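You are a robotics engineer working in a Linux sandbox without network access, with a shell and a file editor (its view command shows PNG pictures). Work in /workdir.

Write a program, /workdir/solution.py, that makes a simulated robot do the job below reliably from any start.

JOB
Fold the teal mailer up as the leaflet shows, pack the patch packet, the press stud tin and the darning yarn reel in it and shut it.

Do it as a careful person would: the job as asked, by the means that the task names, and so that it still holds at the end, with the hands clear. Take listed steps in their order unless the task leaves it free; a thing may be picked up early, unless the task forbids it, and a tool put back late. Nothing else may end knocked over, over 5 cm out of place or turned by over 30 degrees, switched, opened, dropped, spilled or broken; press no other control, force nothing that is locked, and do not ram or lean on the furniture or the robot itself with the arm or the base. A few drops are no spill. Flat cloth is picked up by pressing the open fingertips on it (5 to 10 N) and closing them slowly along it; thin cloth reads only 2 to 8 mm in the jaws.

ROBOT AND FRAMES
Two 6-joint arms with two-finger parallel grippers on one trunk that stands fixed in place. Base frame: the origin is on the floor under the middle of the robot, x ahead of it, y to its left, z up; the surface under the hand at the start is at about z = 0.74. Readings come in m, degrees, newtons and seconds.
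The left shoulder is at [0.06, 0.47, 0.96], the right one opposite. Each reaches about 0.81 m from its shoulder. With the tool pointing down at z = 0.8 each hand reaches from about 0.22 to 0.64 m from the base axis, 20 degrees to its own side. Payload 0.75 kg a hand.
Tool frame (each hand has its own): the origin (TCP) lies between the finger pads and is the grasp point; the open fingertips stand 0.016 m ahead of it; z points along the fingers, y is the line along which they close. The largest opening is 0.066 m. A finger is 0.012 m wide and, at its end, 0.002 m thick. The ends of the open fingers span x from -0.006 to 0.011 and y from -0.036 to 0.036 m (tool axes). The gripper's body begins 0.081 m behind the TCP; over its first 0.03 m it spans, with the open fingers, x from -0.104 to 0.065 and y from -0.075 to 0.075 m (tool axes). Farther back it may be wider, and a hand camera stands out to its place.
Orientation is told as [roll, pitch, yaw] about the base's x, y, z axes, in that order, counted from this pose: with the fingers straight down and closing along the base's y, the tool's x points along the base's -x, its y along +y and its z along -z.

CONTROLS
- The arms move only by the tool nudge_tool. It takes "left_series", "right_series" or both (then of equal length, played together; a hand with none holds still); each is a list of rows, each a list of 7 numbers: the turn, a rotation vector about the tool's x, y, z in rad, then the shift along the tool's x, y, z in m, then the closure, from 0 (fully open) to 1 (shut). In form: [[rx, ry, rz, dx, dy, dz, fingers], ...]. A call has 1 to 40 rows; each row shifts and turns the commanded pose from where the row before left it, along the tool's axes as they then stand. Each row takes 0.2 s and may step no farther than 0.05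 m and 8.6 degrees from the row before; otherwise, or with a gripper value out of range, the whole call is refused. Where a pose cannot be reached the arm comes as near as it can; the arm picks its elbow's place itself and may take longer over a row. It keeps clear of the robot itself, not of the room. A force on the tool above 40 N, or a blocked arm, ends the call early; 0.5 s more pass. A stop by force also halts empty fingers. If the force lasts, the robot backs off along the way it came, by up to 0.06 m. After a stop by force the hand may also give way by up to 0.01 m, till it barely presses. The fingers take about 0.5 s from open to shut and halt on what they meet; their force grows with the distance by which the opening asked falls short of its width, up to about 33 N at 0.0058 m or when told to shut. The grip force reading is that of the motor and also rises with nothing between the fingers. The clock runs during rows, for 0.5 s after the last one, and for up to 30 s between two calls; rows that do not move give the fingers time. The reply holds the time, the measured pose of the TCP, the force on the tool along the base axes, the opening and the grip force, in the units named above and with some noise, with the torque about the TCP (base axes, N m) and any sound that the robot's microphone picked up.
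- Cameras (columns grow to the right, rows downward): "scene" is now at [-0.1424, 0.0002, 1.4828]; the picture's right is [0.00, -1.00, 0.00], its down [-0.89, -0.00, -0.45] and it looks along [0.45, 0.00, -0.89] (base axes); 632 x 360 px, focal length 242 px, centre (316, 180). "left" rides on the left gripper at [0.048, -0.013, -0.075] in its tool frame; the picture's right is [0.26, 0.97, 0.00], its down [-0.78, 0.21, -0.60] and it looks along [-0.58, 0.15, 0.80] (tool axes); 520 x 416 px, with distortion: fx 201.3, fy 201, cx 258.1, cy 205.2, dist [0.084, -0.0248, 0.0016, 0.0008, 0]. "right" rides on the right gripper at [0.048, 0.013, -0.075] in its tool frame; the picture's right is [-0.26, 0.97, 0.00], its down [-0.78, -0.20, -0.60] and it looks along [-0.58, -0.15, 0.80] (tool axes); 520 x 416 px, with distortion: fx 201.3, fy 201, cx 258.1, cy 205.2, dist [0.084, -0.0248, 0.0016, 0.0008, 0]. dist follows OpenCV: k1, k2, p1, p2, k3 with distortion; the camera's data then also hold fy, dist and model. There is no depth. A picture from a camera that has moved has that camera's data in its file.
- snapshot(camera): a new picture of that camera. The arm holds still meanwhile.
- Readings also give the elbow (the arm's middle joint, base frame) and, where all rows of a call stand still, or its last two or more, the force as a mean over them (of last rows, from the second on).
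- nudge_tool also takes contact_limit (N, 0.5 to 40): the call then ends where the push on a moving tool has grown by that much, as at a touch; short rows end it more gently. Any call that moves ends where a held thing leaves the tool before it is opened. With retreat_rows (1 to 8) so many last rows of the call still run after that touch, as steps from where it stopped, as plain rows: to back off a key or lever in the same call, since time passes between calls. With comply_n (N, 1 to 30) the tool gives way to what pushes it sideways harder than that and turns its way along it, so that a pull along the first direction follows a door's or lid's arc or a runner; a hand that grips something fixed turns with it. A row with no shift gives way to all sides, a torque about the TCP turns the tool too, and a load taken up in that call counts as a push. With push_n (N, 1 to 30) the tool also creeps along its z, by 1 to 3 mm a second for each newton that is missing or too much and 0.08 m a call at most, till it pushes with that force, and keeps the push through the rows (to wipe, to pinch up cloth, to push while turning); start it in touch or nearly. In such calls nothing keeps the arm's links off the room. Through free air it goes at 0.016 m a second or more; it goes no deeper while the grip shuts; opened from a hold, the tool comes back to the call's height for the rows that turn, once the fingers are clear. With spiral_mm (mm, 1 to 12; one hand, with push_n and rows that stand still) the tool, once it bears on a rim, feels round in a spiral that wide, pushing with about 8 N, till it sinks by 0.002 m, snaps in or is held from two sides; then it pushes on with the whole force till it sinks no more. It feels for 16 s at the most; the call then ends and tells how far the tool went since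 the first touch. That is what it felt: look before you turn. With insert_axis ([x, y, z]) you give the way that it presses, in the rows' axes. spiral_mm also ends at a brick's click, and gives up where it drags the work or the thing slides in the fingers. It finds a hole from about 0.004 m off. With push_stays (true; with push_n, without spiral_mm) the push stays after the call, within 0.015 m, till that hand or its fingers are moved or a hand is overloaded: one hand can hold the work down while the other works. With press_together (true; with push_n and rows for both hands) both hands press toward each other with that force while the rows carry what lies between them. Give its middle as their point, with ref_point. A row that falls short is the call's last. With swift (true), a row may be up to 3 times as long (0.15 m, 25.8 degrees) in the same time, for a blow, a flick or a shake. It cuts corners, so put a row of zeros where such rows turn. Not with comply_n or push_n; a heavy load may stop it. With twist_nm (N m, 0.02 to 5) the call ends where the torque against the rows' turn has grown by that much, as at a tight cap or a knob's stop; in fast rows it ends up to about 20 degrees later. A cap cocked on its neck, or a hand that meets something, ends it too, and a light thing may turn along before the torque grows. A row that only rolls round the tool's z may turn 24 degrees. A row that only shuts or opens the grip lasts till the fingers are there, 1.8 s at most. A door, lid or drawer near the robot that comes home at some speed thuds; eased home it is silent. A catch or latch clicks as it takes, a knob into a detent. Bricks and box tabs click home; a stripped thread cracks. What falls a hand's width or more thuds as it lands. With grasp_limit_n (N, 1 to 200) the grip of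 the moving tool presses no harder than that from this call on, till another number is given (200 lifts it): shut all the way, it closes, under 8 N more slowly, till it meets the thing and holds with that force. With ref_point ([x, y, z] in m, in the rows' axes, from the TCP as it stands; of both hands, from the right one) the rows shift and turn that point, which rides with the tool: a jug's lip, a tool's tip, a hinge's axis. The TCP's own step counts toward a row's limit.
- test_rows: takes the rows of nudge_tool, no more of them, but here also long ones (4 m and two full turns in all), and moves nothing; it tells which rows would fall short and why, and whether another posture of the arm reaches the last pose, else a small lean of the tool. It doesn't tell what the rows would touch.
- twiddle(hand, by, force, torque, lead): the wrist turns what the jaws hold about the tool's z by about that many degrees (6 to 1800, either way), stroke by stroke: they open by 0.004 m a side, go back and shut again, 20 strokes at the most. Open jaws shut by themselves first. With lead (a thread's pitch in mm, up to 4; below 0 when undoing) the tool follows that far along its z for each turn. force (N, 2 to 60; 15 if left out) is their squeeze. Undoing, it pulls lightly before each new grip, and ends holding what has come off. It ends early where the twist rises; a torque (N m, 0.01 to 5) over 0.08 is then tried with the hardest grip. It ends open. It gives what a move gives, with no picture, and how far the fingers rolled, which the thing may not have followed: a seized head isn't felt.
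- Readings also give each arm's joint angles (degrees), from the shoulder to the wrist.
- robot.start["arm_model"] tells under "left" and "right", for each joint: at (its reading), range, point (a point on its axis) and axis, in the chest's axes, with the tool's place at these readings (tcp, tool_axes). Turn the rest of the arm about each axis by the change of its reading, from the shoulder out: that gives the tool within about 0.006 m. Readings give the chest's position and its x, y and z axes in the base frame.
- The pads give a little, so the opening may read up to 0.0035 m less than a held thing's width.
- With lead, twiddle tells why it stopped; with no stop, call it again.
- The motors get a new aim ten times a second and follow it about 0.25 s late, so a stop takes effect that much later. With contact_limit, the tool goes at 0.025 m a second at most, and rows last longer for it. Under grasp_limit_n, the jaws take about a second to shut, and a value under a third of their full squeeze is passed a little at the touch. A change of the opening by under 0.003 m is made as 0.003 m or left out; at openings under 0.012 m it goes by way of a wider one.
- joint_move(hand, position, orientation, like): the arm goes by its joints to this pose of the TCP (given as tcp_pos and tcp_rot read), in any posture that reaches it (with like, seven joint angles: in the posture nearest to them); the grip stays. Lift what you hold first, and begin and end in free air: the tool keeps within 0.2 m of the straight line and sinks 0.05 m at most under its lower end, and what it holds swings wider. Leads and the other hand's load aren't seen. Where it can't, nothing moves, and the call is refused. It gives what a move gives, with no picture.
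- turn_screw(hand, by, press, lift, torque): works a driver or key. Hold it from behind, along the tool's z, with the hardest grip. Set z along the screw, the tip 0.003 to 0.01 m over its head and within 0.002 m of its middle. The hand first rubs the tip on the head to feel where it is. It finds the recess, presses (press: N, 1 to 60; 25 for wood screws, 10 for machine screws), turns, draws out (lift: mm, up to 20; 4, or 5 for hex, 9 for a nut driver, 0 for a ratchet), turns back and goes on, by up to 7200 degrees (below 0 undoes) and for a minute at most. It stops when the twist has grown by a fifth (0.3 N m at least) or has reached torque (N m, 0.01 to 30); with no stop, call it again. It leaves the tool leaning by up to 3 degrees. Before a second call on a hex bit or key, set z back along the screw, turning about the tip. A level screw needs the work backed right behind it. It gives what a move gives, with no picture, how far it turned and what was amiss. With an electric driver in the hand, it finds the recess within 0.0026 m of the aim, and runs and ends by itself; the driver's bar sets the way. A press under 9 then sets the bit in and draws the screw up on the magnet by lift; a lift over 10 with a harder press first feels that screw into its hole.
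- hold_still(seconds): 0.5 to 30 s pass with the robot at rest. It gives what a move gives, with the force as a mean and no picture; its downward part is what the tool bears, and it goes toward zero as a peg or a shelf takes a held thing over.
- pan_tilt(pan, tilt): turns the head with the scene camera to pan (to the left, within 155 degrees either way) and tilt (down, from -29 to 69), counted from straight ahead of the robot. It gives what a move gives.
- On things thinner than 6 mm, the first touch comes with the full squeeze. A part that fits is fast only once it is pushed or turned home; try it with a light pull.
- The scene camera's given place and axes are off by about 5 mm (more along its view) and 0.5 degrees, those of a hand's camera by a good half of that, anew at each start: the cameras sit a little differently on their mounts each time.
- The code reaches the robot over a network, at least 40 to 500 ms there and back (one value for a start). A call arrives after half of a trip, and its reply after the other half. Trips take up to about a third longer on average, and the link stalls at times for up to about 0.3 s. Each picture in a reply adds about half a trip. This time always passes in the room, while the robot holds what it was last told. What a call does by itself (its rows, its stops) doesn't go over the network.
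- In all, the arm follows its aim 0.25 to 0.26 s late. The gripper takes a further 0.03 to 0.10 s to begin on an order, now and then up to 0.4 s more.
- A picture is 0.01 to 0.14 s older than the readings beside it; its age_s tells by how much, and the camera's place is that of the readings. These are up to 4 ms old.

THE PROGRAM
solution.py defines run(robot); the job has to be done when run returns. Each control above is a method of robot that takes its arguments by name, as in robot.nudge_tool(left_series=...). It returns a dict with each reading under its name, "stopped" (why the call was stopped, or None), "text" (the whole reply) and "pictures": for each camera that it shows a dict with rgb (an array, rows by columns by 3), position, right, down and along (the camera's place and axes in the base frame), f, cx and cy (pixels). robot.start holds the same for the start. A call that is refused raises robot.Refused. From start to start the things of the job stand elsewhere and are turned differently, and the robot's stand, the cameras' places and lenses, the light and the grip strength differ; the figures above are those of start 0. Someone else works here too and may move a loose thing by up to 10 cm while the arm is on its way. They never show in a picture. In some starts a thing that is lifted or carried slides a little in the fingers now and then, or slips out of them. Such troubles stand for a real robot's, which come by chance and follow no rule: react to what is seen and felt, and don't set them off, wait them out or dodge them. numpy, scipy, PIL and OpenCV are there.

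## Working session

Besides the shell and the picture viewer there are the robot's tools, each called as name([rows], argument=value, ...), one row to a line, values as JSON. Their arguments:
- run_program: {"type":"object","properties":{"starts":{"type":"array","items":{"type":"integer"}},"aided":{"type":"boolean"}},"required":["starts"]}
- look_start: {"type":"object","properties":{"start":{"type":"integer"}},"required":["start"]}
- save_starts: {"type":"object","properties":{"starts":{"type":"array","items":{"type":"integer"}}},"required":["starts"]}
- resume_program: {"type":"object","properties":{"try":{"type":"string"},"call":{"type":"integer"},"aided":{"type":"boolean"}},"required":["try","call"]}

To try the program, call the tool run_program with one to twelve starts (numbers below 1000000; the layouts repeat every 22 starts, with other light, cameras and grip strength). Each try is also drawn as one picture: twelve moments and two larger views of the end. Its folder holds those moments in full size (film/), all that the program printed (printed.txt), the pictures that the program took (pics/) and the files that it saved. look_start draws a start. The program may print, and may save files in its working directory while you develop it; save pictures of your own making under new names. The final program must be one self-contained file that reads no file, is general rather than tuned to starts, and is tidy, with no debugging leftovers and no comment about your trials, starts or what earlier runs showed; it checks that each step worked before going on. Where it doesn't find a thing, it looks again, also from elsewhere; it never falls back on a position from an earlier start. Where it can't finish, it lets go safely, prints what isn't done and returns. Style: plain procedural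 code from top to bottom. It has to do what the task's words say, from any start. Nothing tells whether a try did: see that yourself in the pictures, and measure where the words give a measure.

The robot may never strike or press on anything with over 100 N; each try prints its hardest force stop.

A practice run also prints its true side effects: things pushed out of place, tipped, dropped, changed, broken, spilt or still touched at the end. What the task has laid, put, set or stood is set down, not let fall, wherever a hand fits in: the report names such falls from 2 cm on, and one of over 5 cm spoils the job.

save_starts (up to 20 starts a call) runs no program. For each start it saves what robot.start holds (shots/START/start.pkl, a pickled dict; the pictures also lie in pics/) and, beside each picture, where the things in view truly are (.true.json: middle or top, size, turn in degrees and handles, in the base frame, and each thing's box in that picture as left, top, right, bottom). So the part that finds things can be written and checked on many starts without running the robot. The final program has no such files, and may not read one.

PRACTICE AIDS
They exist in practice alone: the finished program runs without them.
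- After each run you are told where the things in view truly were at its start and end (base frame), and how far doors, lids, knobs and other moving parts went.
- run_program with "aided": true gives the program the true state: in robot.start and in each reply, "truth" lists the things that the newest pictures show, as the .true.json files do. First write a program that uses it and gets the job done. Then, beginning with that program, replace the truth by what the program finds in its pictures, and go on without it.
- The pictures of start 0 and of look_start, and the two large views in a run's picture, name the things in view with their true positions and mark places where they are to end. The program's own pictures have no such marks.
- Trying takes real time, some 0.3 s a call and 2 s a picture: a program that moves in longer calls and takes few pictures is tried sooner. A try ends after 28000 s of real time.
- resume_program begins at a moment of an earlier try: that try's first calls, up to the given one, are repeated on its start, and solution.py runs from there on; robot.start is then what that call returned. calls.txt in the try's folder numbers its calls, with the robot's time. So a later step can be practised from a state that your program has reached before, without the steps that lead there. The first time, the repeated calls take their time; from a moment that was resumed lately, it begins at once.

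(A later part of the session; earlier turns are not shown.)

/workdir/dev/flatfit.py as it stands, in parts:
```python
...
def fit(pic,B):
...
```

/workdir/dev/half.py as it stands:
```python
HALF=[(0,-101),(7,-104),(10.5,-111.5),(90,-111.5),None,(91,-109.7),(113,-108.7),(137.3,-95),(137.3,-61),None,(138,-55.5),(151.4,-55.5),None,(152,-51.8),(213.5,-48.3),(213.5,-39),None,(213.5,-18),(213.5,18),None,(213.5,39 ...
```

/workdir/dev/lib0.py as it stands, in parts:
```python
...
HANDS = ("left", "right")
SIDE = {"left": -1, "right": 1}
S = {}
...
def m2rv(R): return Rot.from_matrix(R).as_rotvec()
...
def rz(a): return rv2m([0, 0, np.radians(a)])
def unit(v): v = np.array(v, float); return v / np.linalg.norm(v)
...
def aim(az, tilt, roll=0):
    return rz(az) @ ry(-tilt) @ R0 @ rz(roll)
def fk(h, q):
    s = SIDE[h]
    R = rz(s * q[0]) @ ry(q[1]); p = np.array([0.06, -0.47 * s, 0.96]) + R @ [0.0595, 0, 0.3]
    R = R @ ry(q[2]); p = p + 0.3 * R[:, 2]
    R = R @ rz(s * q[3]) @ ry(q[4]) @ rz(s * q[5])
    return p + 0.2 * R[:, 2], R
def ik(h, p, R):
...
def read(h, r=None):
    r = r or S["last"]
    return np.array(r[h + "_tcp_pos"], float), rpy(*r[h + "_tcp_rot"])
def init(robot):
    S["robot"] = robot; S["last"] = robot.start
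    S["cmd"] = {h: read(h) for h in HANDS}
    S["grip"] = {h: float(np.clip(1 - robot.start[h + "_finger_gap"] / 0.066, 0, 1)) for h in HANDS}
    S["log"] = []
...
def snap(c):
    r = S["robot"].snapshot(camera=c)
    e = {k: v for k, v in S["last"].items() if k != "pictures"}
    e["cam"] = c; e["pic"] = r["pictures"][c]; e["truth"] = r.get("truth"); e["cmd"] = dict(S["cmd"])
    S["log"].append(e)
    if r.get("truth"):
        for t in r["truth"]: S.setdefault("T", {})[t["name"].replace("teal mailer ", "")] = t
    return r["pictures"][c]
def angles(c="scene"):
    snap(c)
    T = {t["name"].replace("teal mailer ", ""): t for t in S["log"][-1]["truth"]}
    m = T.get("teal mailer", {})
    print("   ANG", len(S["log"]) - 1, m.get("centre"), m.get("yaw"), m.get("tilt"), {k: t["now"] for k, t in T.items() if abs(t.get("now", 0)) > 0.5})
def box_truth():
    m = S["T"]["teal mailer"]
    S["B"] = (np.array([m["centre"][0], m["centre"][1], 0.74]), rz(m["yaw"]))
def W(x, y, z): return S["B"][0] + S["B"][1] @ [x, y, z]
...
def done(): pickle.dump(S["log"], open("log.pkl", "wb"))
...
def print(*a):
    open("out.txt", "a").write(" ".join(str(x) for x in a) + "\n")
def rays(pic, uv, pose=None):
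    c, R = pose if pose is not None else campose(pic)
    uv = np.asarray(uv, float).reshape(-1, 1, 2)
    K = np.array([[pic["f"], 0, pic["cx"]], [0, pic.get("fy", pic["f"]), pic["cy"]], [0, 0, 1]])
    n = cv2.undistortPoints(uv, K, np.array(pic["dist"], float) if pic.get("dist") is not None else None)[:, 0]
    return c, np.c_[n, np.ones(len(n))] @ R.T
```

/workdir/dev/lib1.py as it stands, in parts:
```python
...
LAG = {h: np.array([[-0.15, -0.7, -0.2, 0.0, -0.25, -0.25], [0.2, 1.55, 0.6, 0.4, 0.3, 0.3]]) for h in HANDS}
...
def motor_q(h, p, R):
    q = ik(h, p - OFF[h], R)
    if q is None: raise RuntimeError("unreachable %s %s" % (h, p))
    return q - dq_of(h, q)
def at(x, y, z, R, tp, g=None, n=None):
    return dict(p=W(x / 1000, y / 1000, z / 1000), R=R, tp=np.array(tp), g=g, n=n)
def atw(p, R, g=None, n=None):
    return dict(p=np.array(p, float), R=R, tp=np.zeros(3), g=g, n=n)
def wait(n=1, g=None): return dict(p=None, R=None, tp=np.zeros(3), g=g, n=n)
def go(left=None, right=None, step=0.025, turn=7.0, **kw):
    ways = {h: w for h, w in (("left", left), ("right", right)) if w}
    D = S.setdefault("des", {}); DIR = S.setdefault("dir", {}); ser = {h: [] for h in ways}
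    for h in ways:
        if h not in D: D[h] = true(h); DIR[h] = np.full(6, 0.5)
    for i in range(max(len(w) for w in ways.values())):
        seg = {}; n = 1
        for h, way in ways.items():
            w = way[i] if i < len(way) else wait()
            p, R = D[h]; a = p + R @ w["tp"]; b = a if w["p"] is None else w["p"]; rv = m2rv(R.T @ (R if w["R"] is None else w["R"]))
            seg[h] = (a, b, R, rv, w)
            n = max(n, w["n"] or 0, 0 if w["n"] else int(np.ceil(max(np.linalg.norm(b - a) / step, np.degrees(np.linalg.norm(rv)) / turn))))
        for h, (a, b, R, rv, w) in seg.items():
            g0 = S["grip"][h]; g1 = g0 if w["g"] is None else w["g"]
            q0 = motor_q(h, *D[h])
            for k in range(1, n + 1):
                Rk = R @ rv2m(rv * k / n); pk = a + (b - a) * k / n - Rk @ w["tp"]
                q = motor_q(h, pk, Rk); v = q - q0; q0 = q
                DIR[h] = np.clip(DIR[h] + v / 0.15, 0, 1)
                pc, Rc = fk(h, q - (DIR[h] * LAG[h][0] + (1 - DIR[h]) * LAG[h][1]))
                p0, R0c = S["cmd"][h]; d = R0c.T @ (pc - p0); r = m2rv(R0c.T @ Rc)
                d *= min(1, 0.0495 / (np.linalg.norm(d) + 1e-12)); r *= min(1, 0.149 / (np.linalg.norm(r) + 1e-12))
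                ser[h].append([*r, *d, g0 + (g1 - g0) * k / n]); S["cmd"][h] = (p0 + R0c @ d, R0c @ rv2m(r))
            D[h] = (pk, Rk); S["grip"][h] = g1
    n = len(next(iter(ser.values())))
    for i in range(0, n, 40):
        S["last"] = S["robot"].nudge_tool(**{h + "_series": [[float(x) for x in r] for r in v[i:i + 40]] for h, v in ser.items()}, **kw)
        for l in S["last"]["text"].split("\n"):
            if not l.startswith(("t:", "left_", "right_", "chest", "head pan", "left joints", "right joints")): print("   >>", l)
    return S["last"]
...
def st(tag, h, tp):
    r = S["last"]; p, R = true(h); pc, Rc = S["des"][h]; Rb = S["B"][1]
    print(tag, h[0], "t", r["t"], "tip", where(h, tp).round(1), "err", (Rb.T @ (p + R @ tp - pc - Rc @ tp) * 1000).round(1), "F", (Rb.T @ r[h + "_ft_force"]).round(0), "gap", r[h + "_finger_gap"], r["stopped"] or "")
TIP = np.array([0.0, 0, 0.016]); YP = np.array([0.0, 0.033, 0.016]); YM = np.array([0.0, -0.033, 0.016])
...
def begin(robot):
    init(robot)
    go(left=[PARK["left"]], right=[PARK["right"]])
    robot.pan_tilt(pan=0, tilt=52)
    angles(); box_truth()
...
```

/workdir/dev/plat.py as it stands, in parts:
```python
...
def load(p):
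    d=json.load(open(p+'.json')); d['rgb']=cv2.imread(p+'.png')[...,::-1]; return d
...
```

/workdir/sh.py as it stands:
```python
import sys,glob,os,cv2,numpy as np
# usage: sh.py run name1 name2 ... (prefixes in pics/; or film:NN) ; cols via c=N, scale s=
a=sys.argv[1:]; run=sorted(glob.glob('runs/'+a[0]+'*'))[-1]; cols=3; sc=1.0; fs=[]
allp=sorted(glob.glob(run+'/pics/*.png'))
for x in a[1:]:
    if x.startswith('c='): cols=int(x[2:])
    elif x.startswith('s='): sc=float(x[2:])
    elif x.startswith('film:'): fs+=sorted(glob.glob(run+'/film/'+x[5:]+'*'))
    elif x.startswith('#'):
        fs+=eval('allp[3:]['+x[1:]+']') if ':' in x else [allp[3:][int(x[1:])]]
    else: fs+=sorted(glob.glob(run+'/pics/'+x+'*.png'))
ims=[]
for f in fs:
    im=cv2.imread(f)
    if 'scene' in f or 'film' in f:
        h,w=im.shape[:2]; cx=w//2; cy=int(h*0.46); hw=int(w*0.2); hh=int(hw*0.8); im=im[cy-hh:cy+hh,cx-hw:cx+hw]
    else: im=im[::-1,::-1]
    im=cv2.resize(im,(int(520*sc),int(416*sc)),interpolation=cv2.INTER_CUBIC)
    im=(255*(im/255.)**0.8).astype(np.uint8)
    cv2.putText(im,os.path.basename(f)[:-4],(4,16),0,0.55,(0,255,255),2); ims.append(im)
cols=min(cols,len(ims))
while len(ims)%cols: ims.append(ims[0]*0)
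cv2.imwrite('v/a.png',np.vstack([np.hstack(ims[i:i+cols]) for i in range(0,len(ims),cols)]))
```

```bash
cd /workdir && cat dev/edge.py; cat > dev/e7.py <<'EOF'
def run(robot):
    begin(robot)
    for p,R in [([0.25,0.15,0.90],aim(-90,0)),([0.27,0.10,0.82],aim(-90,10)),([0.33,0.10,0.80],aim(-120,20)),([0.33,0.15,0.86],aim(-120,20))]:
        go(left=[atw(p,R),wait()]); snap("left")
    done()
EOF
cat dev/lib0.py dev/lib1.py dev/e7.py > solution.py
```

```text
exec(open('dev/flatfit.py').read().split("if __name__")[0])
import json
for s in range(20):
    d=pickle.load(open(f'shots/{s}/start.pkl','rb'))
    m=[t for t in json.load(open(f'shots/{s}/pics/000_scene.true.json'))['things'] if t['name']=='teal mailer'][0]
    B=(np.array([m['centre'][0],m['centre'][1],0.74]),rz(m['yaw'])); o=[]
    for c in ('scene','left','right'):
        pic=d['pictures'][c]; pose,x,n,res=fit(pic,B)
        if n<120: o.append('-'); continue
        xs=np.arange(0.30,0.17,-0.001); ys=np.arange(0.3,-0.3,-0.005)
        Y,X=np.meshgrid(ys,xs); uv=project(pic,np.stack([X,Y,X*0+0.74],-1),pose)
        f=pic['rgb'].astype(np.float32); w=samp((f[...,0]-f[...,2])/(f[...,0]+f[...,2]+20),uv)
        g=w[:-4]-w[4:]; ok=np.isfinite(g)&(w[:-4]>0.15)&(w[4:]>-0.1); g=np.where(ok,g,0); k=g.argmax(0); good=g.max(0)>0.09
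        if good.sum()<8: o.append('-'); continue
        xe=xs[k+2][good]; o.append('%s %.4f(%d)'%(c[0],np.median(xe),good.sum()))
    print(s,o)
```

run_program(starts=[6,9], aided=true)

```text
start 6: the program ran to its end; ended at 13 s after 11 calls; force stops 0; side effects: none; picture: runs/010_start6/film.png
truly, at the start (base frame, m): teal mailer middle [0.371, -0.022, 0.741], turned -92.0 degrees; patch packet middle [0.523, 0.274, 0.749], turned 18.0 degrees; teal mailer inside top [0.375, -0.022, 0.743], turned -92.0 degrees; press stud tin middle [0.378, -0.311, 0.75], turned -125.0 degrees; darning yarn reel middle [0.505, -0.221, 0.755], turned -123.0 degrees; teal mailer right front ear middle [0.286, -0.133, 0.741], turned to -0.0 degrees (shut 90.0, open 0.0); teal mailer right outer wall middle [0.367, -0.144, 0.741], turned to -0.0 degrees (shut 90.0, open 0.0); teal mailer right wall top middle [0.367, -0.176, 0.741], turned to 0.0 degrees (shut 90.0, open 0.0); teal mailer right inner wall middle [0.366, -0.208, 0.741], turned to 0.0 degrees (shut 90.0, open 0.0); teal mailer left outer wall middle [0.375, 0.101, 0.741], turned to -0.0 degrees (shut 90.0, open 0.0); teal mailer left front ear middle [0.293, 0.094, 0.741], turned to -0.0 degrees (shut 90.0, open 0.0); teal mailer left wall top middle [0.376, 0.133, 0.741], turned to 0.0 degrees (shut 90.0, open 0.0); teal mailer right back ear middle [0.449, -0.138, 0.741], turned to 0.0 degrees (shut 90.0, open 0.0); teal mailer front wall middle [0.288, -0.019, 0.741], turned to 0.0 degrees (shut 90.0, open 0.0); teal mailer left inner wall middle [0.377, 0.165, 0.741], turned to 0.0 degrees (shut 90.0, open 0.0); teal mailer left back ear middle [0.456, 0.09, 0.741], turned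 to 0.0 degrees (shut 90.0, open 0.0)
truly, at the end (base frame, m): teal mailer middle [0.371, -0.022, 0.741], turned -92.0 degrees; patch packet middle [0.523, 0.274, 0.749], turned 18.0 degrees; teal mailer inside top [0.375, -0.022, 0.743], turned -92.0 degrees; press stud tin middle [0.378, -0.311, 0.75], turned -125.0 degrees; darning yarn reel middle [0.505, -0.221, 0.755], turned -123.0 degrees; teal mailer left inner wall middle [0.377, 0.165, 0.741], turned to 0.0 degrees (shut 90.0, open 0.0); teal mailer left wall top middle [0.376, 0.133, 0.741], turned to 0.0 degrees (shut 90.0, open 0.0); teal mailer left front ear middle [0.293, 0.094, 0.741], turned to -0.0 degrees (shut 90.0, open 0.0); teal mailer left outer wall middle [0.375, 0.101, 0.741], turned to -0.0 degrees (shut 90.0, open 0.0); teal mailer left back ear middle [0.456, 0.09, 0.741], turned to 0.0 degrees (shut 90.0, open 0.0); teal mailer front wall middle [0.288, -0.019, 0.741], turned to 0.0 degrees (shut 90.0, open 0.0); teal mailer back wall middle [0.454, -0.024, 0.741], turned to -0.0 degrees (shut 90.0, open 0.0); teal mailer left lid wing middle [0.539, 0.077, 0.741], turned to 0.0 degrees (shut 90.0, open 0.0); teal mailer right inner wall middle [0.366, -0.208, 0.741], turned to 0.0 degrees (shut 90.0, open 0.0); teal mailer lid middle [0.535, -0.026, 0.741], turned to -0.0 degrees (shut 90.0, open 0.0); teal mailer right wall top middle [0.367, -0.176, 0.741], turned to 0.0 degrees (shut 90.0, open 0.0)
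truly, parts that move: teal mailer right front ear turns from 90 (shut) to 0 (open) degrees: -0 at the start, -0 to -0 on the way, -0 at the end; teal mailer right outer wall turns from 90 (shut) to 0 (open) degrees: -0 at the start, -0 to -0 on the way, -0 at the end; teal mailer right wall top turns from 90 (shut) to 0 (open) degrees: 0 at the start, 0 to 0 on the way, 0 at the end; teal mailer right inner wall turns from 90 (shut) to 0 (open) degrees: 0 at the start, 0 to 0 on the way, 0 at the end; teal mailer left outer wall turns from 90 (shut) to 0 (open) degrees: -0 at the start, -0 to -0 on the way, -0 at the end; teal mailer left front ear turns from 90 (shut) to 0 (open) degrees: -0 at the start, -0 to -0 on the way, -0 at the end; teal mailer left wall top turns from 90 (shut) to 0 (open) degrees: 0 at the start, 0 to 0 on the way, 0 at the end; teal mailer right back ear turns from 90 (shut) to 0 (open) degrees: 0 at the start, 0 to 0 on the way, 0 at the end

start 9: the program ran to its end; ended at 14 s after 11 calls; force stops 0; side effects: none; picture: runs/010_start9/film.png
truly, at the start (base frame, m): teal mailer middle [0.392, -0.013, 0.741], turned -88.0 degrees; patch packet middle [0.471, 0.255, 0.749], turned 14.0 degrees; teal mailer inside top [0.396, -0.013, 0.743], turned -88.0 degrees; press stud tin middle [0.294, -0.229, 0.75], turned -127.0 degrees; darning yarn reel middle [0.562, -0.241, 0.755], turned -114.0 degrees; teal mailer right inner wall middle [0.398, -0.2, 0.741], turned to 0.0 degrees (shut 90.0, open 0.0); teal mailer right wall top middle [0.397, -0.168, 0.741], turned to 0.0 degrees (shut 90.0, open 0.0); teal mailer right outer wall middle [0.396, -0.136, 0.741], turned to -0.0 degrees (shut 90.0,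 open 0.0); teal mailer right front ear middle [0.314, -0.129, 0.741], turned to -0.0 degrees (shut 90.0, open 0.0); teal mailer right back ear middle [0.477, -0.124, 0.741], turned to 0.0 degrees (shut 90.0, open 0.0); teal mailer left front ear middle [0.307, 0.098, 0.741], turned to -0.0 degrees (shut 90.0, open 0.0); teal mailer front wall middle [0.309, -0.016, 0.741], turned to 0.0 degrees (shut 90.0, open 0.0); teal mailer left outer wall middle [0.388, 0.109, 0.741], turned to -0.0 degrees (shut 90.0, open 0.0); teal mailer left wall top middle [0.387, 0.141, 0.741], turned to 0.0 degrees (shut 90.0, open 0.0); teal mailer left inner wall middle [0.386, 0.173, 0.741], turned to 0.0 degrees (shut 90.0, open 0.0); teal mailer right lid wing middle [0.56, -0.111, 0.741], turned to 0.0 degrees (shut 90.0, open 0.0)
truly, at the end (base frame, m): teal mailer middle [0.392, -0.013, 0.741], turned -88.0 degrees; patch packet middle [0.471, 0.255, 0.749], turned 14.0 degrees; teal mailer inside top [0.396, -0.013, 0.743], turned -88.0 degrees; press stud tin middle [0.294, -0.229, 0.75], turned -127.0 degrees; darning yarn reel middle [0.562, -0.241, 0.755], turned -114.0 degrees; teal mailer left inner wall middle [0.386, 0.173, 0.741], turned to 0.0 degrees (shut 90.0, open 0.0); teal mailer left wall top middle [0.387, 0.141, 0.741], turned to 0.0 degrees (shut 90.0, open 0.0); teal mailer left front ear middle [0.307, 0.098, 0.741], turned to -0.0 degrees (shut 90.0, open 0.0); teal mailer left outer wall middle [0.388, 0.109, 0.741], turned to -0.0 degrees (shut 90.0, open 0.0); teal mailer left back ear middle [0.47, 0.103, 0.741], turned to 0.0 degrees (shut 90.0, open 0.0); teal mailer front wall middle [0.309, -0.016, 0.741], turned to 0.0 degrees (shut 90.0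, open 0.0); teal mailer back wall middle [0.475, -0.011, 0.741], turned to -0.0 degrees (shut 90.0, open 0.0); teal mailer left lid wing middle [0.554, 0.095, 0.741], turned to 0.0 degrees (shut 90.0, open 0.0); teal mailer right inner wall middle [0.398, -0.2, 0.741], turned to 0.0 degrees (shut 90.0, open 0.0); teal mailer lid middle [0.556, -0.008, 0.741], turned to -0.0 degrees (shut 90.0, open 0.0); teal mailer right front ear middle [0.314, -0.129, 0.741], turned to -0.0 degrees (shut 90.0, open 0.0)
truly, parts that move: teal mailer right inner wall turns from 90 (shut) to 0 (open) degrees: 0 at the start, 0 to 0 on the way, 0 at the end; teal mailer right wall top turns from 90 (shut) to 0 (open) degrees: 0 at the start, 0 to 0 on the way, 0 at the end; teal mailer right outer wall turns from 90 (shut) to 0 (open) degrees: -0 at the start, -0 to -0 on the way, -0 at the end; teal mailer right front ear turns from 90 (shut) to 0 (open) degrees: -0 at the start, -0 to -0 on the way, -0 at the end; teal mailer right back ear turns from 90 (shut) to 0 (open) degrees: 0 at the start, 0 to 0 on the way, 0 at the end; teal mailer left front ear turns from 90 (shut) to 0 (open) degrees: -0 at the start, -0 to -0 on the way, -0 at the end; teal mailer front wall turns from 90 (shut) to 0 (open) degrees: 0 at the start, 0 to 0 on the way, 0 at the end; teal mailer left outer wall turns from 90 (shut) to 0 (open) degrees: -0 at the start, -0 to -0 on the way, -0 at the end
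```

```bash
cd /workdir && python3 sh.py 010_start6 '#1:5' c=2 s=1.2
```

```text
(no output)
```

View /workdir/v/a.png

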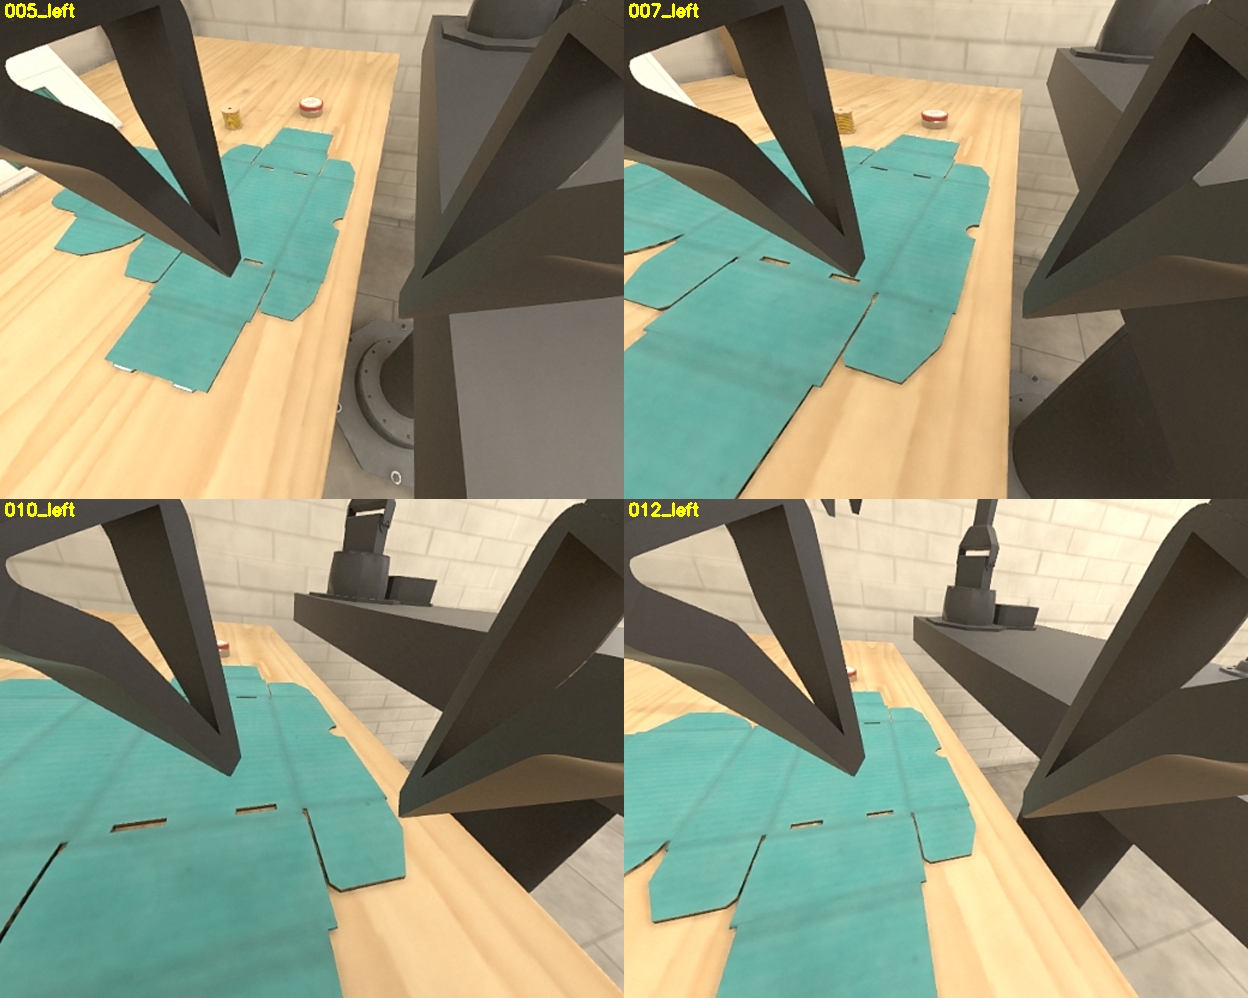

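```bash
cd /workdir && cat > dev/gap.py <<'EOF'
exec(open('dev/flatfit.py').read().split("if __name__")[0])
L=pickle.load(open('runs/010_start6/log.pkl','rb'))[1:]
B=(np.array([0.371,-0.022,0.74]),rz(-92))
poses=[fit(e['pic'],B) for e in L]
print([(p[2],round(p[3],2)) for p in poses])
def uv(i,x,y):
    x-=624*(i%2); y-=499*(i//2); return [519-x/1.2,415-y/1.2]
def line(obs):
    A=[];b=[]
    for i,x,y in obs:
        c,d=rays(L[i]['pic'],uv(i,x,y),poses[i][0]); d=d[0][[0,2]]; d/=np.linalg.norm(d); n=np.array([d[1],-d[0]]); A.append(n); b.append(n@c[[0,2]])
    s=np.linalg.lstsq(np.array(A),np.array(b),rcond=None)[0]; return s,np.array(A)@s-b
print('top',line([(0,450,340),(0,465,490),(2,500,632),(3,1050,698)]))
print('bottom',line([(0,414,340),(0,414,490),(2,440,705),(3,1020,735)]))
print('table',line([(0,340,400),(1,1013,300),(2,480,848),(3,1050,880)]))
EOF
python3 dev/gap.py
```

```text
[(np.int64(272), np.float64(0.25)), (np.int64(185), np.float64(0.26)), (np.int64(125), np.float64(0.21)), (np.int64(188), np.float64(0.28))]
top (array([0.1784, 0.8345]), array([-0.0002, -0.0004, -0.0011,  0.0015]))
bottom (array([0.1789, 0.7768]), array([-0.0001,  0.0006,  0.0012, -0.0016]))
table (array([0.2243, 0.7334]), array([-0.0001, -0.0006, -0.0013,  0.0019]))
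```

```bash
cd /workdir
cat > dev/stiff.py <<'EOF'
exec(open('/workdir/dev/lib0.py').read()); print=_print
import glob
def jac(h,q):
    p,R=fk(h,q); J=np.zeros((6,6))
    for i in range(6):
        d=np.zeros(6); d[i]=1e-3; p1,R1=fk(h,q+d); J[:3,i]=(p1-p)/np.radians(1e-3); J[3:,i]=m2rv(R1@R.T)/np.radians(1e-3)
    return J
D=[]
for f in sorted(glob.glob('runs/00[4-9]*/log.pkl'))+glob.glob('runs/010*/log.pkl'):
    for e in pickle.load(open(f,'rb')):
        for h in HANDS:
            if 'cmd' not in e: continue
            q=ik(h,*read(h,e)); qc=ik(h,*e['cmd'][h])
            if q is None or qc is None or abs(q-qc).max()>8: continue
            tau=jac(h,q).T@np.r_[e[h+'_ft_force'],e[h+'_moment']]
            D.append((np.radians(q-qc),tau))
dq=np.array([d[0] for d in D]); tau=np.array([d[1] for d in D]); print(len(D))
for i in range(6):
    A=np.c_[dq[:,i],np.ones(len(dq))]; s=np.linalg.lstsq(A,tau[:,i],rcond=None)[0]; print(i,s.round(2),'rms',np.std(A@s-tau[:,i]).round(3),'tau range',np.percentile(tau[:,i],[2,50,98]).round(2),'dq',np.degrees(np.percentile(dq[:,i],[2,50,98])).round(2))
import matplotlib
EOF
python3 dev/stiff.py
```

```text
350
0 [103.95  -0.04] rms 0.673 tau range [-2.62 -0.02  1.  ] dq [-0.73 -0.04  0.41]
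1 [124.03  -0.72] rms 1.885 tau range [-7.41  0.28  4.63] dq [-2.07 -0.14  2.21]
2 [181.38  -0.11] rms 2.528 tau range [-4.53 -0.77  5.86] dq [-0.68 -0.02  0.93]
3 [ 0.02 -0.04] rms 0.311 tau range [-0.95  0.01  0.53] dq [-1.06  0.11  0.83]
4 [104.72  -0.05] rms 1.736 tau range [-3.4  -0.02  3.94] dq [-0.7   0.04  0.59]
5 [ 2.56 -0.  ] rms 0.076 tau range [-0.12  0.01  0.11] dq [-1.03 -0.12  1.53]Traceback (most recent call last):
  File "/workdir/dev/stiff.py", line 20, in <module>
    import matplotlib
ModuleNotFoundError: No module named 'matplotlib'
```

```bash
cd /workdir && sed -i '$d' dev/stiff.py && cat >> dev/stiff.py <<'EOF'
im=np.full((500,1200,3),255,np.uint8)
for i in range(6):
    ox=400*(i%3)+200; oy=250*(i//3)+125; sx=180/np.percentile(abs(dq[:,i]),99.5); sy=110/np.percentile(abs(tau[:,i]),99.5)
    cv2.line(im,(ox-190,oy),(ox+190,oy),(0,0,0)); cv2.line(im,(ox,oy-120),(ox,oy+120),(0,0,0))
    cv2.putText(im,'j%d %.1fdeg %.2fNm'%(i,np.degrees(180/sx),110/sy),(ox-190,oy-105),0,0.45,(0,0,255))
    for a,b in zip(dq[:,i],tau[:,i]): cv2.circle(im,(int(ox+a*sx),int(oy-b*sy)),2,(200,0,0),-1)
cv2.imwrite('v/a.png',im)
EOF
python3 dev/stiff.py >/dev/null; python3 - <<'EOF'
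import pickle
L=pickle.load(open('/workdir/runs/009_start6/log.pkl','rb'))
print(L[2]['text'])
EOF
```

```text
t: 16.3
left_tcp_pos: [0.3023, 0.089, 0.7614]
left_tcp_rot: [5.2, -2.3, -6.6]
left_ft_force: [-7.3, 16.8, 2.5]
left_moment: [-0.19, -0.06, -0.01]
left_finger_gap: 0.066
left_grip_force: 0.1
left_joint angles: [59.7, 38.7, 0.0, 92.2, -6.3, 52.0, 57.2]
left_elbow: [0.1781, 0.268, 1.157]
right_tcp_pos: [0.3663, -0.0671, 0.7601]
right_tcp_rot: [-3.0, -31.0, 72.8]
right_ft_force: [-6.8, -8.0, 12.0]
right_moment: [-0.03, -0.12, -0.2]
right_finger_gap: 0.0
right_grip_force: 19.8
right_joint angles: [49.2, 35.8, 0.0, 106.6, 49.8, 12.0, -69.6]
right_elbow: [0.2059, -0.301, 1.1691]
left joints allow a turn about the tool's z of: [230.0, -110.0]
chest position: [0.0, 0.0002, 0.96]
chest axes: [[1.0, 0.0, 0.0002], [0.0, 1.0, 0.0], [-0.0002, 0.0, 1.0]]
head pan, tilt: [0.1, 52.0]
```

View /workdir/v/a.png

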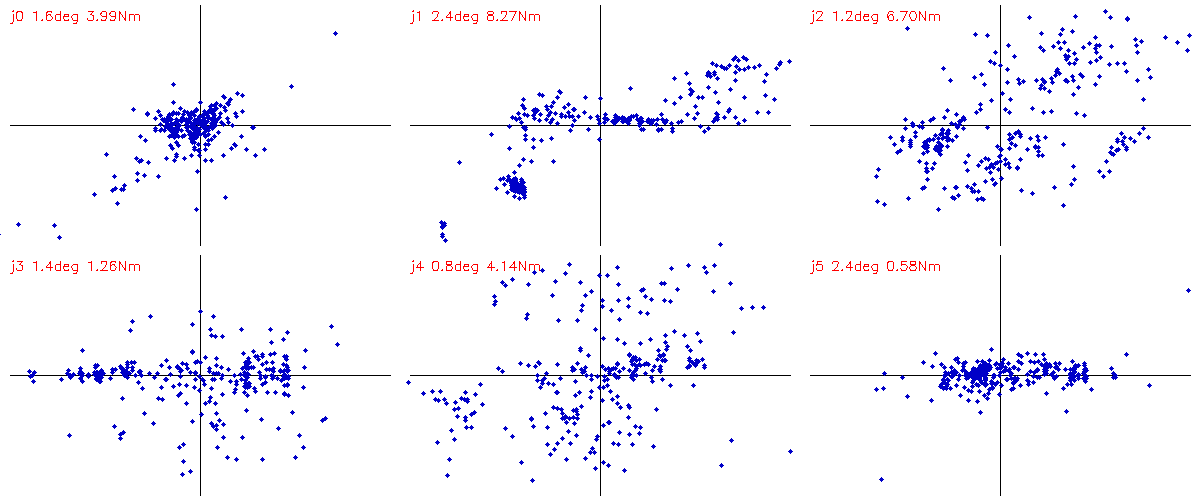

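```bash
cd /workdir && cat > dev/stiff2.py <<'EOF'
exec(open('/workdir/dev/stiff.py').read().split('D=[]')[0])
for run in ('005','006','007','008','009'):
  L=pickle.load(open(f'runs/{run}_start6/log.pkl','rb'))
  for e in L[1:3]+L[-1:]:
    h='right'
    q=ik(h,*read(h,e)); qc=ik(h,*e['cmd'][h]); J=jac(h,q)
    if e[h+'_tcp_pos'][2]>0.8: continue
    p,R=read(h,e); F=np.array(e[h+'_ft_force']); r=0.016*R[:,2]
    print(run,'q',q.round(0),'dq',(q-qc).round(2),'tau',(J.T@np.r_[F,np.cross(r,F)]).round(2),'tau_z10',(J.T@np.r_[0,0,10,np.cross(r,[0,0,10])]).round(2),F)
EOF
python3 dev/stiff2.py
```

```text
005 q [ 55.  40.  98.   7.  10. -13.] dq [ 0.05 -2.11 -0.01 -1.88 -0.08  2.01] tau [-0.96 -7.76 -1.71 -0.05 -0.32 -0.  ] tau_z10 [-0.   -5.53 -3.16  0.03 -1.14 -0.  ] [-4.  -8.9 17.7]
005 q [ 55.  40.  98.  10.  10. -16.] dq [-0.26 -2.07 -0.07  0.83  0.03 -1.25] tau [-0.87 -7.99 -2.67 -0.02 -0.77 -0.  ] tau_z10 [ 0.   -5.53 -3.16  0.04 -1.13  0.  ] [-2.5 -6.4 17. ]
005 q [ 55.  40.  98.   9.  10. -15.] dq [-0.23 -2.07 -0.    0.53 -0.25 -0.76] tau [-0.25 -8.06 -2.42  0.02 -0.62 -0.  ] tau_z10 [-0.   -5.54 -3.16  0.04 -1.14 -0.  ] [-4.  -6.6 17.5]
006 q [ 54.  38.  99.   5.  17. -12.] dq [ 0.03 -1.23 -0.15 -0.72  0.46  0.86] tau [ 0.32 -5.44  0.35  0.04  0.86 -0.  ] tau_z10 [ 0.   -5.33 -3.01  0.04 -0.95  0.  ] [-7.3 -9.2 14.9]
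006 q [ 54.  38.  98.   5.  17. -12.] dq [ 0.02 -1.15 -0.26 -0.56  0.29  0.71] tau [ 0.17 -4.71 -0.34  0.03  0.4  -0.  ] tau_z10 [-0.   -5.34 -3.02  0.04 -0.95  0.  ] [-4.9 -6.3 12. ]
006 q [ 54.  38.  98.   5.  17. -12.] dq [ 0.04 -1.01 -0.41 -0.79  0.09  0.95] tau [-0.13 -4.93 -1.69  0.01 -0.31  0.  ] tau_z10 [-0.   -5.36 -3.03  0.03 -0.96  0.  ] [-2.  -3.2 10.7]
007 q [ 54.  38.  99.   5.  17. -12.] dq [ 0.03 -1.23 -0.15 -0.72  0.46  0.86] tau [ 0.32 -5.44  0.35  0.04  0.86 -0.  ] tau_z10 [ 0.   -5.33 -3.01  0.04 -0.95  0.  ] [-7.3 -9.2 14.9]
007 q [ 54.  38.  98.   5.  17. -12.] dq [ 0.01 -1.15 -0.24 -0.54  0.27  0.68] tau [ 0.07 -4.7   0.2   0.01  0.68 -0.  ] tau_z10 [-0.   -5.34 -3.02  0.04 -0.95  0.  ] [-5.8 -7.9 12.7]
007 q [ 54.  38.  98.   5.  17. -12.] dq [-0.06 -1.02 -0.48 -0.82  0.16  0.98] tau [-0.58 -4.99 -1.58 -0.05 -0.26  0.  ] tau_z10 [-0.   -5.36 -3.03  0.03 -0.96  0.  ] [-1.6 -4.1 11. ]
008 q [ 53.  37. 101.   6.  16. -14.] dq [ 0.1  -1.32 -0.05 -1.11  0.39  1.23] tau [ 0.37 -4.47  1.11  0.03  1.11  0.  ] tau_z10 [-0.   -5.25 -2.96  0.04 -0.94  0.  ] [-7.8 -9.5 13.5]
008 q [ 53.  37. 101.   6.  16. -13.] dq [ 0.06 -1.22 -0.23 -1.32  0.13  1.51] tau [ 0.16 -4.19  0.01  0.02  0.48 -0.  ] tau_z10 [ 0.   -5.27 -2.98  0.04 -0.96 -0.  ] [-5.  -6.3 11.2]
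008 q [ 53.  37. 100.   6.  15. -14.] dq [ 0.08 -1.05 -0.47 -1.03  0.02  1.16] tau [-0.15 -4.56 -1.36  0.   -0.21  0.  ] tau_z10 [ 0.   -5.28 -2.99  0.04 -0.96 -0.  ] [-2.2 -3.5 10.3]
009 q [ 49.  36. 107.  52.  12. -72.] dq [ 0.12 -1.38  0.06  1.67  0.18 -1.66] tau [ 0.46 -5.07  0.46  0.01  0.82 -0.  ] tau_z10 [-0.   -5.12 -2.89  0.21 -0.43 -0.  ] [-7.3 -8.2 14.5]
009 q [ 49.  36. 107.  50.  12. -70.] dq [ 0.19 -1.28 -0.34 -0.62  0.26  0.59] tau [ 0.32 -3.91  0.96 -0.04  0.83 -0.  ] tau_z10 [ 0.   -5.13 -2.9   0.21 -0.48  0.  ] [-6.8 -8.  12. ]
009 q [ 48.  36. 106.  50.  12. -70.] dq [-0.68 -1.09 -0.68 -0.24  0.32  0.37] tau [-2.41 -4.9  -1.4  -0.03 -0.74  0.  ] tau_z10 [ 0.   -5.15 -2.91  0.21 -0.47  0.  ] [ 0.7 -6.7 11.4]
```

```bash
cd /workdir && python3 - <<'EOF'
s=open('dev/lib1.py').read()
s=s.replace('''def at(x, y, z, R, tp, g=None, n=None):
    return dict(p=W(x / 1000, y / 1000, z / 1000), R=R, tp=np.array(tp), g=g, n=n)''','''KP = np.array([100, 265, 227, 25, 70, 10.0])
def push_dq(h, q, tp, F):
    p, R = fk(h, q); J = np.array([(lambda a: a[0] + a[1] @ tp)(fk(h, q + 0.01 * e)) - p - R @ tp for e in np.eye(6)]) / np.radians(0.01)
    return np.degrees(J @ F / KP)
def O(u, cam, world=False):
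    z = -unit(u); x = unit(np.array(cam, float) - z * (z @ cam)); R = np.c_[x, np.cross(z, x), z]
    return R if world else S["B"][1] @ R
def at(x, y, z, R, tp=(0, 0, 0.016), g=None, n=None, F=(0, 0, 0)):
    return dict(p=W(x / 1000, y / 1000, z / 1000), R=R, tp=np.array(tp), g=g, n=n, F=S["B"][1] @ np.array(F, float))''')
s=s.replace('''def wait(n=1, g=None): return dict(p=None, R=None, tp=np.zeros(3), g=g, n=n)''','''def wait(n=1, g=None): return dict(p=None, R=None, tp=np.array([0, 0, 0.016]), g=g, n=n, F=None)''')
s=s.replace('''tp=np.zeros(3), g=g, n=n)
def wait''','''tp=np.zeros(3), g=g, n=n, F=np.zeros(3))
def wait''')
s=s.replace('''rv = m2rv(R.T @ (R if w["R"] is None else w["R"]))
''','''rv = m2rv(R.T @ (R if w["R"] is None else w["R"]))
            if np.linalg.norm(rv) > 1.5:
                qa, qb = ik(h, p, R), ik(h, b - w["R"] @ w["tp"], w["R"]); wrap = lambda v: (v + 180) % 360 - 180
                if rv[2] * SIDE[h] * (wrap(qb[3] + qb[5]) - wrap(qa[3] + qa[5])) < 0: rv = rv * (1 - 2 * np.pi / np.linalg.norm(rv))
''')
s=s.replace('''            q0 = motor_q(h, *D[h])
''','''            q0 = motor_q(h, *D[h]); F0 = S.setdefault("F", {}).get(h, np.zeros(3)); F1 = F0 if w["F"] is None else w["F"]; S["F"][h] = F1
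''')
s=s.replace('''(1 - DIR[h]) * LAG[h][1]))''','''(1 - DIR[h]) * LAG[h][1]) + push_dq(h, q, w["tp"], F0 + (F1 - F0) * k / n))''')
s+='''def setB(x, y, yaw): S["B"] = (np.array([x, y, 0.74]), rz(yaw))
def resume(robot):
    init(robot); angles(); box_truth()
'''
open('dev/lib1.py','w').write(s)
EOF
cat > dev/e8.py <<'EOF'
def drag(x,y,yaw):
    L=O((-0.45,-0.2,1),(-0.6,-0.8,0)); R=O((0.45,-0.2,1),(0.6,-0.8,0))
    go(left=[at(-70,0,50,L,g=1.0),at(-70,0,10,L),at(-70,0,1,L,n=2),at(-70,0,1,L,n=2,F=(0,0,-6))],right=[at(70,0,50,R,g=1.0),at(70,0,10,R),at(70,0,1,R,n=2),at(70,0,1,R,n=2,F=(0,0,-6))])
    st("press","left",TIP); st("press","right",TIP); angles()
    setB(x,y,yaw); L=O((-0.45,-0.2,1),(-0.6,-0.8,0)); R=O((0.45,-0.2,1),(0.6,-0.8,0))
    go(left=[at(-70,0,1,L,F=(0,0,-6)),wait()],right=[at(70,0,1,R,F=(0,0,-6)),wait()],step=0.01)
    st("dragged","left",TIP); st("dragged","right",TIP)
    go(left=[at(-70,0,3,L,n=2),at(-70,0,50,L)],right=[at(70,0,3,R,n=2),at(70,0,50,R)])
    angles(); box_truth()
def run(robot):
    begin(robot)
    drag(0.303,0,-90)
    R=O((0.3,0.42,1),(0,1,0)); L=O((-1,0,1),(-1,0,-1))
    go(right=[at(110,20,100,None),at(60,-40,100,R),at(35,-101,25,R),at(35,-101,4,R,n=3)],left=[at(-150,60,100,None),at(-160,175,60,L),at(-160,175,8,L)])
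    st("pre","right",TIP); angles()
    for d in (0,-3,-6,-9):
        go(right=[at(35,-101,d,R,n=2)]); st("seesaw %d"%d,"right",TIP); angles(); snap("left")
    done()
EOF
cat dev/lib0.py dev/lib1.py dev/e8.py > solution.py
```

```text
(no output)
```

run_program(starts=[6], aided=true)

```text
start 6: the program ran to its end; ended at 27 s after 22 calls; force stops 0; side effects: mk box front is still touched; picture: runs/011_start6/film.png
truly, at the start (base frame, m): teal mailer middle [0.371, -0.022, 0.741], turned -92.0 degrees; patch packet middle [0.523, 0.274, 0.749], turned 18.0 degrees; teal mailer inside top [0.375, -0.022, 0.743], turned -92.0 degrees; press stud tin middle [0.378, -0.311, 0.75], turned -125.0 degrees; darning yarn reel middle [0.505, -0.221, 0.755], turned -123.0 degrees; teal mailer right front ear middle [0.286, -0.133, 0.741], turned to -0.0 degrees (shut 90.0, open 0.0); teal mailer right outer wall middle [0.367, -0.144, 0.741], turned to -0.0 degrees (shut 90.0, open 0.0); teal mailer right wall top middle [0.367, -0.176, 0.741], turned to 0.0 degrees (shut 90.0, open 0.0); teal mailer right inner wall middle [0.366, -0.208, 0.741], turned to 0.0 degrees (shut 90.0, open 0.0); teal mailer left outer wall middle [0.375, 0.101, 0.741], turned to -0.0 degrees (shut 90.0, open 0.0); teal mailer left front ear middle [0.293, 0.094, 0.741], turned to -0.0 degrees (shut 90.0, open 0.0); teal mailer left wall top middle [0.376, 0.133, 0.741], turned to 0.0 degrees (shut 90.0, open 0.0); teal mailer right back ear middle [0.449, -0.138, 0.741], turned to 0.0 degrees (shut 90.0, open 0.0); teal mailer front wall middle [0.288, -0.019, 0.741], turned to 0.0 degrees (shut 90.0, open 0.0); teal mailer left inner wall middle [0.377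, 0.165, 0.741], turned to 0.0 degrees (shut 90.0, open 0.0); teal mailer left back ear middle [0.456, 0.09, 0.741], turned to 0.0 degrees (shut 90.0, open 0.0)
truly, at the end (base frame, m): teal mailer middle [0.315, 0.002, 0.742], turned -93.0 degrees; patch packet middle [0.523, 0.274, 0.749], turned 18.0 degrees; teal mailer inside top [0.319, 0.002, 0.743], turned -93.0 degrees; press stud tin middle [0.378, -0.311, 0.75], turned -125.0 degrees; darning yarn reel middle [0.505, -0.221, 0.755], turned -123.0 degrees; teal mailer front wall middle [0.232, 0.006, 0.741], turned to -0.1 degrees (shut 90.0, open 0.0); teal mailer left lid wing middle [0.484, 0.098, 0.742], turned to 0.0 degrees (shut 90.0, open 0.0); teal mailer right front ear middle [0.228, -0.107, 0.742], turned to 0.3 degrees (shut 90.0, open 0.0); teal mailer left back ear middle [0.402, 0.112, 0.742], turned to 0.0 degrees (shut 90.0, open 0.0); teal mailer right outer wall middle [0.309, -0.12, 0.742], turned to 0.0 degrees (shut 90.0, open 0.0); teal mailer right wall top middle [0.308, -0.152, 0.742], turned to -0.0 degrees (shut 90.0, open 0.0); teal mailer left front ear middle [0.238, 0.12, 0.742], turned to 0.0 degrees (shut 90.0, open 0.0); teal mailer lid middle [0.479, -0.005, 0.742], turned to 0.0 degrees (shut 90.0, open 0.0); teal mailer left wall top middle [0.322, 0.157, 0.742], turned to -0.0 degrees (shut 90.0, open 0.0); teal mailer left inner wall middle [0.323, 0.189, 0.742], turned to -0.0 degrees (shut 90.0, open 0.0); teal mailer right inner wall middle [0.306, -0.184, 0.742], turned to -0.0 degrees (shut 90.0, open 0.0)
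truly, parts that move: teal mailer right front ear turns from 90 (shut) to 0 (open) degrees: -0 at the start, -0 to 0.3 on the way, 0.3 at the end; teal mailer right outer wall turns from 90 (shut) to 0 (open) degrees: -0 at the start, -0 to -0 on the way, 0 at the end; teal mailer right wall top turns from 90 (shut) to 0 (open) degrees: 0 at the start, 0 to 0 on the way, -0 at the end; teal mailer right inner wall turns from 90 (shut) to 0 (open) degrees: 0 at the start, 0 to 0 on the way, -0 at the end; teal mailer left outer wall turns from 90 (shut) to 0 (open) degrees: -0 at the start, -0 to -0 on the way, 0 at the end; teal mailer left front ear turns from 90 (shut) to 0 (open) degrees: -0 at the start, -0 to -0 on the way, 0 at the end; teal mailer left wall top turns from 90 (shut) to 0 (open) degrees: 0 at the start, 0 to 0 on the way, -0 at the end; teal mailer right back ear turns from 90 (shut) to 0 (open) degrees: 0 at the start, 0 to 0 on the way, 0 at the end
```

```bash
cd /workdir && cat $(ls -d runs/* | tail -1)/out.txt | cut -c1-220; python3 sh.py 011 '#-8:' c=4 s=0.75
```

```text
   ANG 0 [0.371, -0.022, 0.741] -92.0 0 {}
press l t 9.0 tip [-67.3  -0.2   4.3] err [ 2.7 -0.2  3.3] F [-8. -6. 14.] gap 0.0 
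press r t 9.0 tip [65.5  3.1  6. ] err [-4.5  3.1  5. ] F [ 8. -4. 14.] gap 0.0 
   ANG 1 [0.373, -0.019, 0.741] -92.0 0 {}
dragged l t 11.7 tip [-70.4   3.8   6.4] err [-0.4  3.8  5.4] F [6. 9. 1.] gap 0.0 
dragged r t 11.7 tip [70.7  6.   7.5] err [0.7 6.  6.5] F [-5. 10. -2.] gap 0.0 
   ANG 2 [0.314, -0.001, 0.742] -92.0 0 {}
pre r t 20.7 tip [ 32.  -99.2   4.1] err [-3.   1.8  0.1] F [11. -5.  6.] gap 0.0 
   ANG 3 [0.314, -0.001, 0.742] -92.0 0 {}
seesaw 0 r t 21.9 tip [ 30.3 -98.6   3.8] err [-4.7  2.4  3.8] F [ 7. -3.  9.] gap 0.0 
   ANG 4 [0.314, 0.0, 0.742] -93.0 0 {}
seesaw -3 r t 23.4 tip [ 30.  -98.6   3.7] err [-5.   2.4  6.7] F [ 9. -3. 13.] gap 0.0 
   ANG 6 [0.314, 0.0, 0.742] -93.0 0 {}
seesaw -6 r t 24.9 tip [ 28.8 -98.2   3.3] err [-6.2  2.8  9.3] F [13. -4. 18.] gap 0.0 
   ANG 8 [0.315, 0.001, 0.742] -93.0 0 {}
seesaw -9 r t 26.3 tip [ 28.  -97.8   3.5] err [-7.   3.2 12.5] F [10. -3. 20.] gap 0.0 
   ANG 10 [0.315, 0.002, 0.742] -93.0 0 {}
```

View /workdir/v/a.png

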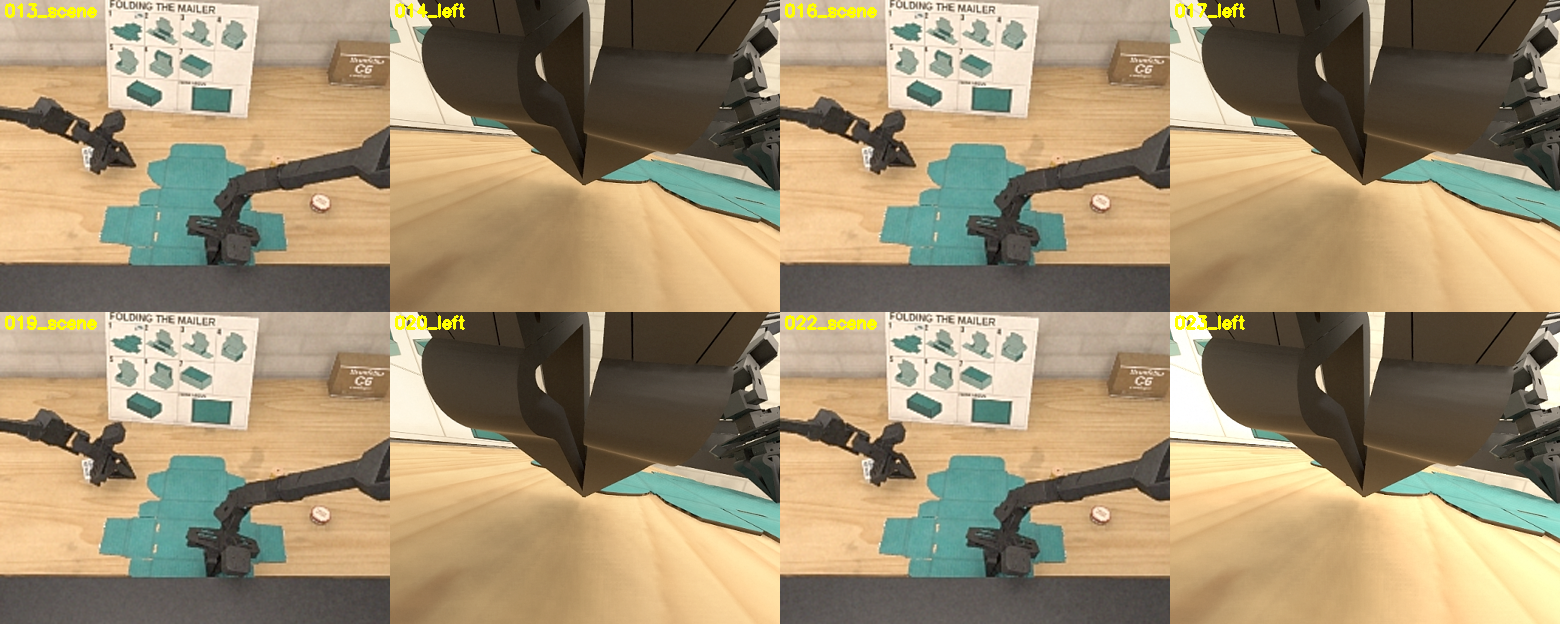

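```bash
cd /workdir && python3 - <<'EOF'
s=open('dev/e8.py').read()
s=s.replace("    drag(0.303,0,-90)\n","    drag(0.303,0,-90); drag(0.290,0,-88)\n")
s=s.replace("for d in (0,-3,-6,-9):","for d in (0,-4,-8,-12):").replace("at(35,-101,","at(35,-103,")
open('dev/e8.py','w').write(s)
EOF
cat dev/lib0.py dev/lib1.py dev/e8.py > solution.py
```

```text
(no output)
```

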